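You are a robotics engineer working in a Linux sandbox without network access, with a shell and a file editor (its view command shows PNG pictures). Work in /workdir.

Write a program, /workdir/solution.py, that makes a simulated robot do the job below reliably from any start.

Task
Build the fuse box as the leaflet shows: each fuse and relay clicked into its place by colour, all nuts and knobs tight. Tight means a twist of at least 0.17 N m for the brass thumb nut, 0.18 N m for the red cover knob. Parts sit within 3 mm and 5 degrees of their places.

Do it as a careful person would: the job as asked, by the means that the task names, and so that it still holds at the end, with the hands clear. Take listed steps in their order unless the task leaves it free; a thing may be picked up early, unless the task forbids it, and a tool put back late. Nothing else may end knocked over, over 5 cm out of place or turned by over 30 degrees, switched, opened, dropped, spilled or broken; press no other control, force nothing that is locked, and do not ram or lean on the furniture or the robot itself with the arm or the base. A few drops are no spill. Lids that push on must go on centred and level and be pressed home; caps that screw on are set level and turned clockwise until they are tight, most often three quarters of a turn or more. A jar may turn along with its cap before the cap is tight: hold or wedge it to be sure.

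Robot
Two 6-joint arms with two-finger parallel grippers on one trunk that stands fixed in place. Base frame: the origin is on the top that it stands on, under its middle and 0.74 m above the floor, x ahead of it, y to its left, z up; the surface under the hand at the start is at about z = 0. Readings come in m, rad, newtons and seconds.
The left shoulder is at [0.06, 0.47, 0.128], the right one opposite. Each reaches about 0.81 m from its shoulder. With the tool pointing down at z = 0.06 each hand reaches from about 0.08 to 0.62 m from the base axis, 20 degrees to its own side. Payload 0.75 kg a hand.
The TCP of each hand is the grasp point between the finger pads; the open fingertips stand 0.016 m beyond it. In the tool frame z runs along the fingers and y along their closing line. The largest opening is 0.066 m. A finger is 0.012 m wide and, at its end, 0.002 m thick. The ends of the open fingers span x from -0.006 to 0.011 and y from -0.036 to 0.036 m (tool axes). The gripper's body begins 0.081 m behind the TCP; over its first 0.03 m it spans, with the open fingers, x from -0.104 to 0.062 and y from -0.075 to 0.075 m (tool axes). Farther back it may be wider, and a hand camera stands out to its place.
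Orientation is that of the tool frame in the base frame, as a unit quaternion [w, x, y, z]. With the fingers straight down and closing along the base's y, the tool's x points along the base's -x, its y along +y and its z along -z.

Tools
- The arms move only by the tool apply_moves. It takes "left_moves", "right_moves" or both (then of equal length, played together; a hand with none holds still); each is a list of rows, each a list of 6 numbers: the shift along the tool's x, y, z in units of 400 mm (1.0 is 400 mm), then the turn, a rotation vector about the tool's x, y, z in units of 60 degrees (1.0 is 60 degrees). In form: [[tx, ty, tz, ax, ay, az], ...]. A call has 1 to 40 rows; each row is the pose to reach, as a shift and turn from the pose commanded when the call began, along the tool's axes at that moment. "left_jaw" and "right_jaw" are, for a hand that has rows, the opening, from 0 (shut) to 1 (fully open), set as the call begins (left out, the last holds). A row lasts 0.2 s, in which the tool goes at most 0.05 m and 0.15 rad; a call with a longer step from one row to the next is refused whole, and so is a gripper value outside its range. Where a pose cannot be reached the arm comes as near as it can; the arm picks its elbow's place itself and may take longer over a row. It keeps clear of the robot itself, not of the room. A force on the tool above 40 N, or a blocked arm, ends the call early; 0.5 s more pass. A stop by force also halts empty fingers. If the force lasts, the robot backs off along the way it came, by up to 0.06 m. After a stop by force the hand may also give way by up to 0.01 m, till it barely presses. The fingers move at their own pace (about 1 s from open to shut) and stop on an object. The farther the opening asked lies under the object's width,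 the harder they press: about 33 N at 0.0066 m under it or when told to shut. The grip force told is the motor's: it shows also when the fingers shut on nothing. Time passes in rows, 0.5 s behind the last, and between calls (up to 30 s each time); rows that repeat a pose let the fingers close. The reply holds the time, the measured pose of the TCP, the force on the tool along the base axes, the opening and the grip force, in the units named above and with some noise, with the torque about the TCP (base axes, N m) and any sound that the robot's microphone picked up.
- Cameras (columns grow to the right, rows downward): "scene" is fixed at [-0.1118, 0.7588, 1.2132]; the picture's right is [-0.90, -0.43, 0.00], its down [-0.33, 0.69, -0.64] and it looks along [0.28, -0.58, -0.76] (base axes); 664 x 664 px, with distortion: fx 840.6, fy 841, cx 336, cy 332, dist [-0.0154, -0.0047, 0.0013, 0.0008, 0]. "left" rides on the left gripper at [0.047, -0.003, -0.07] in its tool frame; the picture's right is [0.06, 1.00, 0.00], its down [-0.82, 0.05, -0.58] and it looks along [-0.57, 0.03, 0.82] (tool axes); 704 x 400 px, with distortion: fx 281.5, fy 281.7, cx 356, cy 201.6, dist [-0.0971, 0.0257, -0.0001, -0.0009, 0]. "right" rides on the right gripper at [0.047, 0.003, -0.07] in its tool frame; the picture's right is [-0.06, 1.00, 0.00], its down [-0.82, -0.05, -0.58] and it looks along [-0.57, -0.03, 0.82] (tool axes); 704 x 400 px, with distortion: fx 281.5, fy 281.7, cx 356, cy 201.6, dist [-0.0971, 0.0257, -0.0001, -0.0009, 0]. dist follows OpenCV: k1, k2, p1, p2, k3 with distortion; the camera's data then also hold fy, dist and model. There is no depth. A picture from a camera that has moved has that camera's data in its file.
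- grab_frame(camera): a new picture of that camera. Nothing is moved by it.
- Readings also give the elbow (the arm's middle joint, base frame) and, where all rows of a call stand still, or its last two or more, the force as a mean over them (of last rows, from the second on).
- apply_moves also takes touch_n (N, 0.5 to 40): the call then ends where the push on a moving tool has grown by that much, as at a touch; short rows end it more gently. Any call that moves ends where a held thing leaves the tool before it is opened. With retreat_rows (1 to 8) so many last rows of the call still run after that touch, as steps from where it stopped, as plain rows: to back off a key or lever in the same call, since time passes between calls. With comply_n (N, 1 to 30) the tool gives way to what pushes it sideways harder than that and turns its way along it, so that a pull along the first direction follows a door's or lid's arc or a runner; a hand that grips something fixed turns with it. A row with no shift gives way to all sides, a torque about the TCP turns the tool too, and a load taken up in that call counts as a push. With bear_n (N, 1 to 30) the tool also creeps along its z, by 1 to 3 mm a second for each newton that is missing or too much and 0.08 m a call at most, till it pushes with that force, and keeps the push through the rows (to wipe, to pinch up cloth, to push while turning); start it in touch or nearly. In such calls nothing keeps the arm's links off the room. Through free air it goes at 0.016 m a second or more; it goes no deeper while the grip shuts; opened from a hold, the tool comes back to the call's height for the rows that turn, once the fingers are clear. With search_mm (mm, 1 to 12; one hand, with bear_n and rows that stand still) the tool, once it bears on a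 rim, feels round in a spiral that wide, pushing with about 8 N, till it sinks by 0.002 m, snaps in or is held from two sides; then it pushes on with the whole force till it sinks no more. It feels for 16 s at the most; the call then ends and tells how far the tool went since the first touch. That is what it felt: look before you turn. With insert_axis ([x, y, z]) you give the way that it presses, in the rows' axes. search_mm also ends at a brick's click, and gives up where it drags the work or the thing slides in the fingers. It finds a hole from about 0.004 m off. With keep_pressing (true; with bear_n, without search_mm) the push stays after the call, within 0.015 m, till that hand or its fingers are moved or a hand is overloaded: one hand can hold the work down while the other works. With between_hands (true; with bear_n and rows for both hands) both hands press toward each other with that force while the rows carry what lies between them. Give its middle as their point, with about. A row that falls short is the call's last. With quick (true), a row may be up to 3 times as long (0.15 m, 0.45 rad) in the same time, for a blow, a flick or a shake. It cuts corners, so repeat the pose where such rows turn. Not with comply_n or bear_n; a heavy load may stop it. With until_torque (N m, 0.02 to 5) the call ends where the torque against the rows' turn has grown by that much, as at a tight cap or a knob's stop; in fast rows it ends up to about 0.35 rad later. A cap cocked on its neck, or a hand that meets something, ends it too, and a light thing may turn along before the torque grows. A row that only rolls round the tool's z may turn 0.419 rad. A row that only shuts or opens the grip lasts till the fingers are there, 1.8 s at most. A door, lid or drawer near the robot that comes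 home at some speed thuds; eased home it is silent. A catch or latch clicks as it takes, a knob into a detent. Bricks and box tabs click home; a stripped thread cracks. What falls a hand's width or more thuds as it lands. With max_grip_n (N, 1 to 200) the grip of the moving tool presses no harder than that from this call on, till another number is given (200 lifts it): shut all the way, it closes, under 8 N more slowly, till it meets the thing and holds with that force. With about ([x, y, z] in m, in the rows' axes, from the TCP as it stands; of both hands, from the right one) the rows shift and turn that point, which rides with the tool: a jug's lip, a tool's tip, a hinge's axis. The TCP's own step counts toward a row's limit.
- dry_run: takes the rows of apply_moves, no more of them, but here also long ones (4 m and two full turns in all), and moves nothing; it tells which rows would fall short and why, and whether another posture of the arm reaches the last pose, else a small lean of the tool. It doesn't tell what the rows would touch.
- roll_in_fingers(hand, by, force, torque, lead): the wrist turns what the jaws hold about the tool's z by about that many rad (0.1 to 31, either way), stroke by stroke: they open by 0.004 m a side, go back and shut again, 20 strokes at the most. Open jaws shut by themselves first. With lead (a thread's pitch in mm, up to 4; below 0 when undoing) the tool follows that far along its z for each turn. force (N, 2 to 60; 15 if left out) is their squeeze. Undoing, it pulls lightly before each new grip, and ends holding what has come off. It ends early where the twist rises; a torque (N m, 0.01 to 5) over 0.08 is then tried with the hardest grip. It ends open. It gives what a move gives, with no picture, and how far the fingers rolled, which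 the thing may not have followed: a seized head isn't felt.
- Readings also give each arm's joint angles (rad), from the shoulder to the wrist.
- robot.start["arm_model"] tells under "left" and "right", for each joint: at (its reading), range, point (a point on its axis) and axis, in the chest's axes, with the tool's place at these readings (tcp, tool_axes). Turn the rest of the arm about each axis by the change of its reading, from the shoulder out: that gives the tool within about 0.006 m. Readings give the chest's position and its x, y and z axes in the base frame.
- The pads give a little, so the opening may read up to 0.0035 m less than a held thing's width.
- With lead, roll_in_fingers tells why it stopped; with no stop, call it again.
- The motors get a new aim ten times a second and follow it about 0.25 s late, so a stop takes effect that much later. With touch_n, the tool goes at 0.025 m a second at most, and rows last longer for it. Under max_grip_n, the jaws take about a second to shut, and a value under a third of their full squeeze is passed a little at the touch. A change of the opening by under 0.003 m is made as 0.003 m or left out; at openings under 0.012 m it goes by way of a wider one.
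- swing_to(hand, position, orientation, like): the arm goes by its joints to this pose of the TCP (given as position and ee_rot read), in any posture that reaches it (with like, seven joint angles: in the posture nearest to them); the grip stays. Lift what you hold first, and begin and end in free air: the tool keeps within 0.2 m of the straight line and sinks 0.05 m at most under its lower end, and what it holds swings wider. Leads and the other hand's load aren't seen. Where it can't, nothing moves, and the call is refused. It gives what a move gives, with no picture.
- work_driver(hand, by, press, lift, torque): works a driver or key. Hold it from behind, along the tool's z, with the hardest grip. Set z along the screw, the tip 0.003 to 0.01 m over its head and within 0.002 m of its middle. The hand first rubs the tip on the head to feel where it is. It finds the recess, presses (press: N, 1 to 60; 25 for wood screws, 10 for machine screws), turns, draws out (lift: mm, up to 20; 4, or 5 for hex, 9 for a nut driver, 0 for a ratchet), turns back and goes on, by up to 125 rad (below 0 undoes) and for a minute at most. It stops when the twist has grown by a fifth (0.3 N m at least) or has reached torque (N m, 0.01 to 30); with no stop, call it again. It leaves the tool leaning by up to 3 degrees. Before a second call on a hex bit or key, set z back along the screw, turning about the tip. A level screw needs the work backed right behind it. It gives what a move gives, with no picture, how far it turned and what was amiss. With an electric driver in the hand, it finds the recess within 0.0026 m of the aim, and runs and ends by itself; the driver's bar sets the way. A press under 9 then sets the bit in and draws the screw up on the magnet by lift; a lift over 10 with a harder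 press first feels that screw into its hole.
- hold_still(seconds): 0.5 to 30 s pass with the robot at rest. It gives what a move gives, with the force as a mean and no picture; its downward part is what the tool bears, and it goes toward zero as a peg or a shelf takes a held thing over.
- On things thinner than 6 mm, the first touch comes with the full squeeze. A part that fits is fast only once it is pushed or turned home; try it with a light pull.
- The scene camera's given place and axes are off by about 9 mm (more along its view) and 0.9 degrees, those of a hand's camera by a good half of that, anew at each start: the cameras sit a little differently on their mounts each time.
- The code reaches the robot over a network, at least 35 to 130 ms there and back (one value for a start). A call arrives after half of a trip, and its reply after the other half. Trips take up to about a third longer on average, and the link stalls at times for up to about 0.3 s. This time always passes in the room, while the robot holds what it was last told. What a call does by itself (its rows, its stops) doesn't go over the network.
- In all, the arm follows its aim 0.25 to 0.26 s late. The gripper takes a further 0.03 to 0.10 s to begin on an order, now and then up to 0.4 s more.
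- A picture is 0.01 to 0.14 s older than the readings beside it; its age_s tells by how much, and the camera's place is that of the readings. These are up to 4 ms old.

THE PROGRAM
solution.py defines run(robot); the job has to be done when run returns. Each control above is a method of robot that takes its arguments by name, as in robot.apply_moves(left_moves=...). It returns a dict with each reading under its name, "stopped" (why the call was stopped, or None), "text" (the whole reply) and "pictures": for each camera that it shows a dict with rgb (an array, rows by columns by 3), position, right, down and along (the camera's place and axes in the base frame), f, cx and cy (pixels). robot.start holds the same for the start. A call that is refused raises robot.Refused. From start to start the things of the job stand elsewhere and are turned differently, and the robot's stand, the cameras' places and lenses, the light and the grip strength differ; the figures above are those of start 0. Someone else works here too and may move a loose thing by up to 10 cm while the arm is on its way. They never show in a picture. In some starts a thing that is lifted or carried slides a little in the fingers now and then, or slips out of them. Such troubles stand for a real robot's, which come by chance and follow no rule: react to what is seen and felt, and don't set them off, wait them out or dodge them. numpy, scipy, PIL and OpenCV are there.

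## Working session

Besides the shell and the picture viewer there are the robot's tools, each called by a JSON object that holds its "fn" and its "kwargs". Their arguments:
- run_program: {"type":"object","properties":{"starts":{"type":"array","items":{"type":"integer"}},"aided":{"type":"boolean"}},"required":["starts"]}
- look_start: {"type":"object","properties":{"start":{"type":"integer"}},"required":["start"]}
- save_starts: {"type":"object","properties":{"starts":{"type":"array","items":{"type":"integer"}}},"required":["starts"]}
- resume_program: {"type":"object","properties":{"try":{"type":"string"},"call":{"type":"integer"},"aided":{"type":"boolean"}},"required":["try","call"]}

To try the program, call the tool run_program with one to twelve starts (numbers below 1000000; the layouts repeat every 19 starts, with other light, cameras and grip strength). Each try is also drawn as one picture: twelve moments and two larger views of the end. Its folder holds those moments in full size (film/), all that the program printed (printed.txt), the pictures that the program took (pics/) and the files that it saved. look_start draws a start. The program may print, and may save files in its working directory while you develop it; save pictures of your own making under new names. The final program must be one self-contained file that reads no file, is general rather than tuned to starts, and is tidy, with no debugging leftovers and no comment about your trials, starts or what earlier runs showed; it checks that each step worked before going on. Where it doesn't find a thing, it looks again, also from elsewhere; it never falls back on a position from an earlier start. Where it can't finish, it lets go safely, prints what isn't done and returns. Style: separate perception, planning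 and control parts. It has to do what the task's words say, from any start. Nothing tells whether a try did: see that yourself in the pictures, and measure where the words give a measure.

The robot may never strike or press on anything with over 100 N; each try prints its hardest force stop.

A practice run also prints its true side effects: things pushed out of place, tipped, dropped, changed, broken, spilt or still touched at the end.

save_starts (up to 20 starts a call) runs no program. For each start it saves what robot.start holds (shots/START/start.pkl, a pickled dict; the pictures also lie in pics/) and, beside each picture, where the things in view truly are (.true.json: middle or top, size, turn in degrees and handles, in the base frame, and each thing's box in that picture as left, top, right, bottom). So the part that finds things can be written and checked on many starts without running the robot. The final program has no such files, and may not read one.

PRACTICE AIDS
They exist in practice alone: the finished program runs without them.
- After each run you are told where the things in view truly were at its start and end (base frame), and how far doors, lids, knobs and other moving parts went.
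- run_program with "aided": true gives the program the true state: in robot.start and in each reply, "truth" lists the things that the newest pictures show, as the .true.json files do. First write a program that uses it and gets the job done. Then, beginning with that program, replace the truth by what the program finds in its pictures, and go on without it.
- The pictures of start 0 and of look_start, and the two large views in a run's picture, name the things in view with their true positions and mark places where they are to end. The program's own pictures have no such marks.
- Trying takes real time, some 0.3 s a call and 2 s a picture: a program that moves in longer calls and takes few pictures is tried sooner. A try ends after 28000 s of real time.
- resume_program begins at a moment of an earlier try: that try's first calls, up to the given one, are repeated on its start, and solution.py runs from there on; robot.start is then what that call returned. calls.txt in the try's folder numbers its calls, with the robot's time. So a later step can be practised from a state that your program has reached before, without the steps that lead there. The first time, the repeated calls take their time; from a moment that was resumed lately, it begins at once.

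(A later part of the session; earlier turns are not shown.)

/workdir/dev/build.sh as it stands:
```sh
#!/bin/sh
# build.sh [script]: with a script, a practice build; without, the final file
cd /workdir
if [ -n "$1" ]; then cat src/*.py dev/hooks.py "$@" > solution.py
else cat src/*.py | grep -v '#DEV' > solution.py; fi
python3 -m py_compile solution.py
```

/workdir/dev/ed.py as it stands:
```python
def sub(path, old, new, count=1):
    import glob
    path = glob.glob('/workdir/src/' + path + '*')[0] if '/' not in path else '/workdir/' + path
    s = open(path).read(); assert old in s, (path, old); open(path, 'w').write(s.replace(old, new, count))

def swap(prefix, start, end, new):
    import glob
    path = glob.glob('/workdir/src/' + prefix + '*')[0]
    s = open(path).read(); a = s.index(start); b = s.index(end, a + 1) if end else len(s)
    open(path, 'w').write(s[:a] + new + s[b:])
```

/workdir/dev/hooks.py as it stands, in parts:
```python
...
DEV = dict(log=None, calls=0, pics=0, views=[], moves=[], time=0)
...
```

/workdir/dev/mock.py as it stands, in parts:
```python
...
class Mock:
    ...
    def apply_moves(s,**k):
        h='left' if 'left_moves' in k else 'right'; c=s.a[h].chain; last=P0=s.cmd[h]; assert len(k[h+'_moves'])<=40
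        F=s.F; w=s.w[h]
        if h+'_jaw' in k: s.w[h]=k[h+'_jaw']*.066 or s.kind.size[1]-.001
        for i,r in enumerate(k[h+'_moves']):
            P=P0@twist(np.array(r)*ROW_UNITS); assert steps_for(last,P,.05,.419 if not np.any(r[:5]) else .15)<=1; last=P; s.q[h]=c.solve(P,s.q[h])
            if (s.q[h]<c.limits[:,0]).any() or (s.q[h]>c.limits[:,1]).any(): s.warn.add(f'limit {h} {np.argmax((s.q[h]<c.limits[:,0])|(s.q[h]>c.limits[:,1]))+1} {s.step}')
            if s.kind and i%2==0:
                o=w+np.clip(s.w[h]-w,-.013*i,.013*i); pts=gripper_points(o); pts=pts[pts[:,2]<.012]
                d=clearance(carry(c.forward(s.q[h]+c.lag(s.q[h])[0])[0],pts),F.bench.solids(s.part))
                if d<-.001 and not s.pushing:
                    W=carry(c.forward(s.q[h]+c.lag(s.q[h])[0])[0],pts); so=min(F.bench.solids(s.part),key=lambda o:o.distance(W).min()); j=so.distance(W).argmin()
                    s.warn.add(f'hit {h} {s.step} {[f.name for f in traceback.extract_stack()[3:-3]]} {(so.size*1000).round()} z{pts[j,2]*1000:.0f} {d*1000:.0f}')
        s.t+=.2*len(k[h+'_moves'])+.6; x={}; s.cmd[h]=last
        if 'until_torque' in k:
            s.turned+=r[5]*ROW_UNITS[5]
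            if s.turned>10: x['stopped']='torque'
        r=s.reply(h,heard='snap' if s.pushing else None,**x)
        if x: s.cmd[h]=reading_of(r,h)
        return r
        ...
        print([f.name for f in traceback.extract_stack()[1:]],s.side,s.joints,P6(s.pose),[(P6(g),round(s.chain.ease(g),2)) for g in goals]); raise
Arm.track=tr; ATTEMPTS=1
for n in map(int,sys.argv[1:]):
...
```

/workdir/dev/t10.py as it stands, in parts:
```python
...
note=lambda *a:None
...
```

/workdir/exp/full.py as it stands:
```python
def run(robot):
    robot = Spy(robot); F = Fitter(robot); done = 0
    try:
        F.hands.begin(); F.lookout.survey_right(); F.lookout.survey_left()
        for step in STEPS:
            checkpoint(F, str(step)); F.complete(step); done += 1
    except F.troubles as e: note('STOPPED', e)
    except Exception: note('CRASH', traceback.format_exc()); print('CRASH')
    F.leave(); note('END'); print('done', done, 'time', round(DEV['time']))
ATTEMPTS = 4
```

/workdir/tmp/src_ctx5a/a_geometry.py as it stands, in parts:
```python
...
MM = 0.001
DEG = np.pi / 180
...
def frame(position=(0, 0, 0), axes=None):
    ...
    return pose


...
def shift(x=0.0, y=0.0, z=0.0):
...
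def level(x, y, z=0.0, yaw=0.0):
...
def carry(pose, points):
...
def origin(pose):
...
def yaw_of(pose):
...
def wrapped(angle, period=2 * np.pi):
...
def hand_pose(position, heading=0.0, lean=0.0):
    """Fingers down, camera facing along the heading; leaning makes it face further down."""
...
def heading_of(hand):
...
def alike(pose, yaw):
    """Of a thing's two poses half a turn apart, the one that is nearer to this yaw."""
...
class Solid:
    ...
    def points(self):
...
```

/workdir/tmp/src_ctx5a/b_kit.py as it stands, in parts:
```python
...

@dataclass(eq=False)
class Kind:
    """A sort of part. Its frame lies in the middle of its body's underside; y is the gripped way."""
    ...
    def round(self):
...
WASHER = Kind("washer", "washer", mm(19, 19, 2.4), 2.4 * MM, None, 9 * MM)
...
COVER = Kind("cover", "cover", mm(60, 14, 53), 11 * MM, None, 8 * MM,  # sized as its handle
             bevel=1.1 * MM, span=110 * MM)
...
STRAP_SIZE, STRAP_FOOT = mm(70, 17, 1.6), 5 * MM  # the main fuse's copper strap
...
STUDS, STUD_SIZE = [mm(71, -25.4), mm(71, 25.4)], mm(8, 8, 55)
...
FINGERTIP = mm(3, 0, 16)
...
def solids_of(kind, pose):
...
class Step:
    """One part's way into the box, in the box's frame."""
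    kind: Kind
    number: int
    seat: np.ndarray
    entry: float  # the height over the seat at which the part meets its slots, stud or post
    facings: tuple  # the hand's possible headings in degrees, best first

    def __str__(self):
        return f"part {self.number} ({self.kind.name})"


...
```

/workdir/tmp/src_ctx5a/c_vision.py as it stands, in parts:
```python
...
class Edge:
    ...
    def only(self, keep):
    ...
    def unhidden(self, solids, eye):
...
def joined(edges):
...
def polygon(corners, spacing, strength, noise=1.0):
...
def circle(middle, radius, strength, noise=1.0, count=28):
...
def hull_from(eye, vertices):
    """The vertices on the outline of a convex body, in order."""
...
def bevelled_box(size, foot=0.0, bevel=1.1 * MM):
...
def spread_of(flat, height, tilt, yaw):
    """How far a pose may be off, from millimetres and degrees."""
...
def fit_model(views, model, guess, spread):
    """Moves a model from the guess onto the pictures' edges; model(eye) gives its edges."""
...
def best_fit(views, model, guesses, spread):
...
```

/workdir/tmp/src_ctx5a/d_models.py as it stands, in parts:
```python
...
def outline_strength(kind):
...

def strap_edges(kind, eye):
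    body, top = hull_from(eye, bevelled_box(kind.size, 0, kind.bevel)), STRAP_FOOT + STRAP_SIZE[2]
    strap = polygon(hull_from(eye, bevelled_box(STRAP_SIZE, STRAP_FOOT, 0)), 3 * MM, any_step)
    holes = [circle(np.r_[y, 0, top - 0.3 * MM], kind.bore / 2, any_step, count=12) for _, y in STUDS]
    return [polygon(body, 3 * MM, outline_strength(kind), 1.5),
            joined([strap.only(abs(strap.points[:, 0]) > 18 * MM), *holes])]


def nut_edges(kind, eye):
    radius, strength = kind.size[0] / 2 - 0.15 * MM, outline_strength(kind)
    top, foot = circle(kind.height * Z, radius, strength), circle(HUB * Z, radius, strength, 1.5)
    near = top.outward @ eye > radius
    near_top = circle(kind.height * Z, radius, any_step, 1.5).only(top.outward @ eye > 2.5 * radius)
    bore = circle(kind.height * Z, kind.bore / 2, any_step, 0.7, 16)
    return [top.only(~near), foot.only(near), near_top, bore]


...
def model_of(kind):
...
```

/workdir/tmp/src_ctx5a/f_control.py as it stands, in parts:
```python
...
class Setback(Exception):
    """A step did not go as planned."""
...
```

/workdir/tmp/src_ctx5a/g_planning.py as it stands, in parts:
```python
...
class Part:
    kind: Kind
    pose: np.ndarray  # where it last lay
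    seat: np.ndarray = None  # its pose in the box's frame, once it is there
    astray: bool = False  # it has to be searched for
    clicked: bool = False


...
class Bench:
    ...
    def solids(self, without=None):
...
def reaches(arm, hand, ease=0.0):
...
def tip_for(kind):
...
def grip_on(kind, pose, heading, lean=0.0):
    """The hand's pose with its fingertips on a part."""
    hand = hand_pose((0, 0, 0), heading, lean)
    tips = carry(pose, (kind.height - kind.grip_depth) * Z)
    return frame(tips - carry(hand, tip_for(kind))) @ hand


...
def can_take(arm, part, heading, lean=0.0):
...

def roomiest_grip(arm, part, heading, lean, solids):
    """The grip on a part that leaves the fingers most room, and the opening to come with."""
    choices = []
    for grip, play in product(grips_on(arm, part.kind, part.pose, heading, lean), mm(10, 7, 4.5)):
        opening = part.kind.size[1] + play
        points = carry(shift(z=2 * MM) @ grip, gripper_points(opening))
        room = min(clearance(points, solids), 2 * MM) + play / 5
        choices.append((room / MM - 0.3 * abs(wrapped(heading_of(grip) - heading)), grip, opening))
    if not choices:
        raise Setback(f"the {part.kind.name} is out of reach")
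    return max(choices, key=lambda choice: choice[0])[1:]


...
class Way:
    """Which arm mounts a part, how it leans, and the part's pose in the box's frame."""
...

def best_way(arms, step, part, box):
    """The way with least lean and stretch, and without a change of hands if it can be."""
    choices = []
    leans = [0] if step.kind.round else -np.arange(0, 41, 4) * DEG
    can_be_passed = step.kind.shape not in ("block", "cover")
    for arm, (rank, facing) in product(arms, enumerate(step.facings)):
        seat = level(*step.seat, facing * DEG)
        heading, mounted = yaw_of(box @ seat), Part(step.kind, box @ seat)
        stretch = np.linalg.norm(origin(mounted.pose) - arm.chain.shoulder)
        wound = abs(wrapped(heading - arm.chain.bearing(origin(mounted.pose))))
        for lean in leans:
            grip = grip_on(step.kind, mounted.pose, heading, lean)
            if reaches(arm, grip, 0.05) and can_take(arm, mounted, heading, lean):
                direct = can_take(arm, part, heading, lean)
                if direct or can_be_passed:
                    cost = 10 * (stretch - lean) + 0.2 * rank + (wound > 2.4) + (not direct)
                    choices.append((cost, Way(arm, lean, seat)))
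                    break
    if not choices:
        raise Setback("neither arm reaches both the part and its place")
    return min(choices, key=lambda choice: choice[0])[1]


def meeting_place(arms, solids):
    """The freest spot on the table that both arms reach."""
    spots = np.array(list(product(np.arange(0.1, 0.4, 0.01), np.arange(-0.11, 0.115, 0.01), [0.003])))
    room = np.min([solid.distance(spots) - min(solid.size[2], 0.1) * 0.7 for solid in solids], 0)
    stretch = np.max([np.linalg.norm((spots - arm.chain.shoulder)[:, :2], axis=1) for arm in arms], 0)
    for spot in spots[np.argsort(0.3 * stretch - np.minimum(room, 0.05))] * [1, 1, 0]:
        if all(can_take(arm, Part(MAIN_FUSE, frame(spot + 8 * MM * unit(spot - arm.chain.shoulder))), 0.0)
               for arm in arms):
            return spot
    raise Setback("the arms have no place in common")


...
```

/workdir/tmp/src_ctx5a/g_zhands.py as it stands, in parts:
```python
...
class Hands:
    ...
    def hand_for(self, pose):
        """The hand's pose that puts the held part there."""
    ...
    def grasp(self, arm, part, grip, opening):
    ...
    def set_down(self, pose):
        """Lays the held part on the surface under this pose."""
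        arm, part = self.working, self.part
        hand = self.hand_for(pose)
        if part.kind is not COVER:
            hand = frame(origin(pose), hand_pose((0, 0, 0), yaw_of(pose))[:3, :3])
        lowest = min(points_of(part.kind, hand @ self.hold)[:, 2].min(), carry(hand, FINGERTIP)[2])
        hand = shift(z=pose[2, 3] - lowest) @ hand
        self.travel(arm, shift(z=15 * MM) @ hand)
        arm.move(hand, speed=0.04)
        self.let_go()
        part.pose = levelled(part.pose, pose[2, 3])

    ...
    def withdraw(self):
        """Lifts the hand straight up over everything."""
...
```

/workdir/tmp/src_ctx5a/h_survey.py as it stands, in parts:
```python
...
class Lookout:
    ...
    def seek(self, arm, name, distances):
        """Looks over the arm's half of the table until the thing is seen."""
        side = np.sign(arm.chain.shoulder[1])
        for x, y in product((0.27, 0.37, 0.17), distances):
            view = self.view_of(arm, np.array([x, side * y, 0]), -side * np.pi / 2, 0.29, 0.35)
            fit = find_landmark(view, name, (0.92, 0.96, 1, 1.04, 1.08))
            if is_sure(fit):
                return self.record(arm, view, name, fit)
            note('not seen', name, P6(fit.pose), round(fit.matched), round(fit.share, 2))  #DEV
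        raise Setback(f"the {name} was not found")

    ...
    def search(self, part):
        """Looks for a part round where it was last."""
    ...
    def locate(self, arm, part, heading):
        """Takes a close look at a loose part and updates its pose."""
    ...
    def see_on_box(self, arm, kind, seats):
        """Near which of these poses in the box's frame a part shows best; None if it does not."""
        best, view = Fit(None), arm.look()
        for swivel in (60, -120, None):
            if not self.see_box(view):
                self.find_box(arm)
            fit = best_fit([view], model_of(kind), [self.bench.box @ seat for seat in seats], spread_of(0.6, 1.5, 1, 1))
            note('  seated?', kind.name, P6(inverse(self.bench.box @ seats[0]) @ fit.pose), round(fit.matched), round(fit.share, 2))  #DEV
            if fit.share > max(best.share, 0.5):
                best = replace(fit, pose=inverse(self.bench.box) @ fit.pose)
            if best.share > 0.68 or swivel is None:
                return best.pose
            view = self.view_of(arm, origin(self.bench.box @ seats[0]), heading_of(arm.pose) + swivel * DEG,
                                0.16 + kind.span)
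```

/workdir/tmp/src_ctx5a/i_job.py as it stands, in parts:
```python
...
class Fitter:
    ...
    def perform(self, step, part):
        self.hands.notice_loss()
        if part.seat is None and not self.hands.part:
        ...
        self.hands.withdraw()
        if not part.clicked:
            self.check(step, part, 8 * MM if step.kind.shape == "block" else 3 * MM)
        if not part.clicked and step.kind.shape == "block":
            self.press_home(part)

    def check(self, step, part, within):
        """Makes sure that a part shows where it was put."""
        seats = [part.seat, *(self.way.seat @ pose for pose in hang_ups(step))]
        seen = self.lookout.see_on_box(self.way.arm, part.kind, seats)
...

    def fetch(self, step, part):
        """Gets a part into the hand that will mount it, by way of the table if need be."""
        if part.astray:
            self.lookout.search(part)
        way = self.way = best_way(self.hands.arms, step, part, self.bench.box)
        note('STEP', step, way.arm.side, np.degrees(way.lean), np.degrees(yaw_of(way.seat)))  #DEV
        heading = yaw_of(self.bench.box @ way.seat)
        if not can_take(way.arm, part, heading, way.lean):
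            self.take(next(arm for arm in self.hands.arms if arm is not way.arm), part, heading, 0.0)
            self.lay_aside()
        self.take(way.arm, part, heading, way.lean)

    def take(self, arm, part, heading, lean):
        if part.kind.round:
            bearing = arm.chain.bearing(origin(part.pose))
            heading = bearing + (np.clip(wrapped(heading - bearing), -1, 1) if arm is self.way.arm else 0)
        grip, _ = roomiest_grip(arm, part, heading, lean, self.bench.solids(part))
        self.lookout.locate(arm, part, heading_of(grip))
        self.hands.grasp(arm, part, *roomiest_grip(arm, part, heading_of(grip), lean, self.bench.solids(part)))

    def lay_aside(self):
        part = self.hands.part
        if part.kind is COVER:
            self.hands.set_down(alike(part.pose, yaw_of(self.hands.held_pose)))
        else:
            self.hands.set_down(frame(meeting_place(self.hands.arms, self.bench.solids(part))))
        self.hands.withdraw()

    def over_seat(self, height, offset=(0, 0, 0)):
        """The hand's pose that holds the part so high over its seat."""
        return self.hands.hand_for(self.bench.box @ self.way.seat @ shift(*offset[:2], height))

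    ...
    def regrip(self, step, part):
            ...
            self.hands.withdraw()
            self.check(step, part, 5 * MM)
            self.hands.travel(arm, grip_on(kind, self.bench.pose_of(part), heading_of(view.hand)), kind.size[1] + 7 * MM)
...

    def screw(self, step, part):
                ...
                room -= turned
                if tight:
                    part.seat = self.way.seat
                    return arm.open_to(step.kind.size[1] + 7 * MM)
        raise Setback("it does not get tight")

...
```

```bash
cd /workdir/dev; python3 - <<'EOF'
from ed import *
swap('d_','def strap_edges','def nut_edges','''def strap_edges(kind, eye):
    body, strap = solids_of(kind, shift())
    outline = polygon(hull_from(eye, bevelled_box(kind.size, 0, kind.bevel)), 2.5 * MM, outline_strength(kind), 1.5)
    rim = polygon(hull_from(eye, bevelled_box(STRAP_SIZE, STRAP_FOOT, 0)), 1.5 * MM, any_step, 1.3)
    thinned = (abs(rim.along[:, 1]) > 0.5) | (np.arange(len(rim.points)) % 3 == 0)
    holes = [circle(np.r_[y, 0, STRAP_FOOT + 1.3 * MM], kind.bore / 2, any_step, count=10) for _, y in STUDS]
    metal = joined([rim.only(thinned), *holes])
    return [outline.unhidden([strap], eye), metal.only(abs(metal.points[:, 0]) > 16 * MM).unhidden([body], eye)]


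''')
# planning
sub('g_p','''@dataclass(eq=False)
class Part:''','''LEANS = -np.arange(0, 41, 4) * DEG


@dataclass(eq=False)
class Part:''')
sub('g_p','''

LEANS''','''
LEANS''')
sub('g_p','''    return frame(tips - carry(hand, tip_for(kind))) @ hand
''','''    low_corner = np.clip(lean / (12 * DEG), -1, 1) * 3 * MM * X * (kind is WASHER)
    return frame(tips - carry(hand, tip_for(kind) + low_corner)) @ hand
''')
sub('g_p','''def roomiest_grip(''','''def easiest_take(arms, part):
    """Arm, heading and lean for taking a part wherever it lies, as upright as can be."""
    arms = sorted(arms, key=lambda arm: np.linalg.norm(origin(part.pose) - arm.chain.shoulder))
    for lean, arm, swivel in product(LEANS, arms, [0] if part.kind.round else [0, np.pi]):
        heading = arm.chain.bearing(origin(part.pose)) + swivel
        if can_take(arm, part, heading, lean):
            return arm, heading, lean
    raise Setback(f"the {part.kind.name} is out of reach")


def roomiest_grip(''')
swap('g_p','def best_way','def meeting_place','''def best_way(arms, step, part, box):
    """The way with least lean and stretch, and without a change of hands if it can be."""
    choices = []
    detour = 100 if step.kind.shape in ("block", "cover") else 1
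    for arm, (rank, facing) in product(arms, enumerate(step.facings)):
        seat = level(*step.seat, facing * DEG)
        heading, mounted = yaw_of(box @ seat), Part(step.kind, box @ seat)
        stretch = np.linalg.norm(origin(mounted.pose) - arm.chain.shoulder)
        wound = abs(wrapped(heading - arm.chain.bearing(origin(mounted.pose))))
        for lean in LEANS[:1] if step.kind.round else LEANS:
            grip = grip_on(step.kind, mounted.pose, heading, lean)
            if reaches(arm, grip, 0.05) and can_take(arm, mounted, heading, lean):
                direct = can_take(arm, part, heading, lean)
                cost = 10 * (stretch - lean) + 0.2 * rank + (wound > 2.4) + detour * (not direct)
                choices.append((cost, Way(arm, lean, seat, direct)))
                if direct:
                    break
    if not choices:
        raise Setback("neither arm reaches its place")
    return min(choices, key=lambda choice: choice[0])[1]


''')
sub('g_p','''    seat: np.ndarray


def best_way''','''    seat: np.ndarray
    direct: bool  # the arm can take the part so from where it lies


def best_way''')
sub('g_z','''        hand = self.hand_for(pose)
        if part.kind is not COVER:
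            hand = frame(origin(pose), hand_pose((0, 0, 0), yaw_of(pose))[:3, :3])
''','''        hand = hand_pose(origin(pose), yaw_of(pose)) if part.kind is WASHER else self.hand_for(pose)
''')
swap('i_','    def fetch(','    def over_seat','''    def fetch(self, step, part):
        """Gets a part into the hand that will mount it, by way of the table if need be."""
        if part.astray:
            self.lookout.search(part)
        if not best_way(self.hands.arms, step, part, self.bench.box).direct:
            self.take(part, *easiest_take(self.hands.arms, part))
            self.lay_aside()
        way = self.way = best_way(self.hands.arms, step, part, self.bench.box)
        note('STEP', step, way.arm.side, np.degrees(way.lean), np.degrees(yaw_of(way.seat)))  #DEV
        heading = yaw_of(self.bench.box @ way.seat)
        if part.kind.round:
            bearing = way.arm.chain.bearing(origin(part.pose))
            heading = bearing + np.clip(wrapped(heading - bearing), -1, 1)
        self.take(part, way.arm, heading, way.lean)

    def take(self, part, arm, heading, lean):
        grip, _ = roomiest_grip(arm, part, heading, lean, self.bench.solids(part))
        self.lookout.locate(arm, part, heading_of(grip))
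        self.hands.grasp(arm, part, *roomiest_grip(arm, part, heading_of(grip), lean, self.bench.solids(part)))

    def lay_aside(self):
        """Lays the cover back where it was found, and anything else where both arms reach it."""
        part = self.hands.part
        if part.kind is COVER:
            self.hands.set_down(alike(self.lookout.places["cover"], yaw_of(self.hands.held_pose)))
        else:
            self.hands.set_down(frame(meeting_place(self.hands.arms, self.bench.solids(part))))
        self.hands.withdraw()

''')
sub('i_','''        if not part.clicked:
            self.check(step, part, 8 * MM if step.kind.shape == "block" else 3 * MM)
''','''        if not part.fast:
            self.check(step, part)
''')
sub('i_','''        if not part.clicked and step.kind.shape == "block":''','''        if not part.fast and step.kind.shape == "block":''')
sub('i_','''    def check(self, step, part, within):
        """Makes sure that a part shows where it was put."""
''','''    def check(self, step, part):
        """Makes sure that a part shows where it was put."""
        within = {"block": 8 * MM, "nut": 6 * MM}.get(part.kind.shape, 3 * MM)
''')
sub('i_','part.clicked','part.fast',9)
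sub('i_','self.check(step, part, 5 * MM)','self.check(step, part)')
sub('i_','''                if tight:
                    part.seat = self.way.seat
                    return''','''                if tight and part.seat[2, 3] > step.seat[2] + 3 * MM:
                    raise Setback("it jams before it is down")
                if tight:
                    part.seat, part.fast = self.way.seat, True
                    return''')
sub('g_p','    clicked: bool = False','    fast: bool = False  # it has clicked in or is tight')
sub('h_','''            fit = best_fit([view], model_of(kind), [self.bench.box @ seat for seat in seats], spread_of(0.6, 1.5, 1, 1))
''','''            fits = [fit_model([view], model_of(kind), self.bench.box @ seat, spread_of(0.6, 1, 1, 1)) for seat in seats]
            fit = max(fits, key=lambda fit: fit.share + 0.12 * (fit is fits[0]))
''')
sub('h_',"round(fit.matched), round(fit.share, 2))  #DEV\n            if fit.share > max","round(fit.matched), [round(f.share, 2) for f in fits])  #DEV\n            if fit.share > max")
EOF
python3 - <<'EOF'
from lib import *
for lean in (-20,0,20):
    h=hand_pose((0,0,0),0,lean*DEG); print(lean,(carry(h,FINGERTIP+3*MM*X)-carry(h,FINGERTIP))*1000, h[:3,2])
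EOF
```

```text
-20 [-2.82  0.   -1.03] [ 0.34  0.   -0.94]
0 [-3.  0.  0.] [ 0.  0. -1.]
20 [-2.82  0.    1.03] [-0.34  0.   -0.94]
```

```bash
cd /workdir/dev; python3 - <<'EOF'
from ed import *
sub('g_p','np.clip(lean / (12 * DEG), -1, 1) * 3 * MM * X * (kind is WASHER)','min(-lean / (12 * DEG), 1) * 3 * MM * X * (kind is WASHER)')
EOF
sed -i 's/s.turned>10/s.turned>4/' mock.py; sed -i 's/^Arm.track=tr; ATTEMPTS=1/Arm.track=tr; ATTEMPTS=1\n_sc=Fitter.screw\ndef sc(s,step,part): part.seat=s.way.seat@shift(z=.002); return _sc(s,step,part)\nFitter.screw=sc/' mock.py
(OMP_NUM_THREADS=1 python3 mock.py 1 3 > ../tmp/m1.txt 2>&1 & OMP_NUM_THREADS=1 python3 mock.py 15 6 > ../tmp/m2.txt 2>&1; wait); cut -c1-900 ../tmp/m1.txt ../tmp/m2.txt; cd ..; dev/build.sh exp/full.py
```

```text
1 r r r r r r r r r r r r r r r r r l16 l r t 112 [52 59 84 29 29 33 57 83] 987 calls 440 pics 104 cpu 27 []
3 r r r r r r r r r r r r r r r r r r28 l r t 111 [54 59 85 30 28 27 62 83] 983 calls 439 pics 104 cpu 28 []
15 r r r r r r r r r r r r r r r r r r40 l r t 112 [54 59 84 29 29 27 62 83] 983 calls 439 pics 104 cpu 25 []
6 r r r r r r r r r r r r r r r r r r40 l r t 110 [54 59 84 29 28 28 63 82] 976 calls 439 pics 104 cpu 27 []
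```

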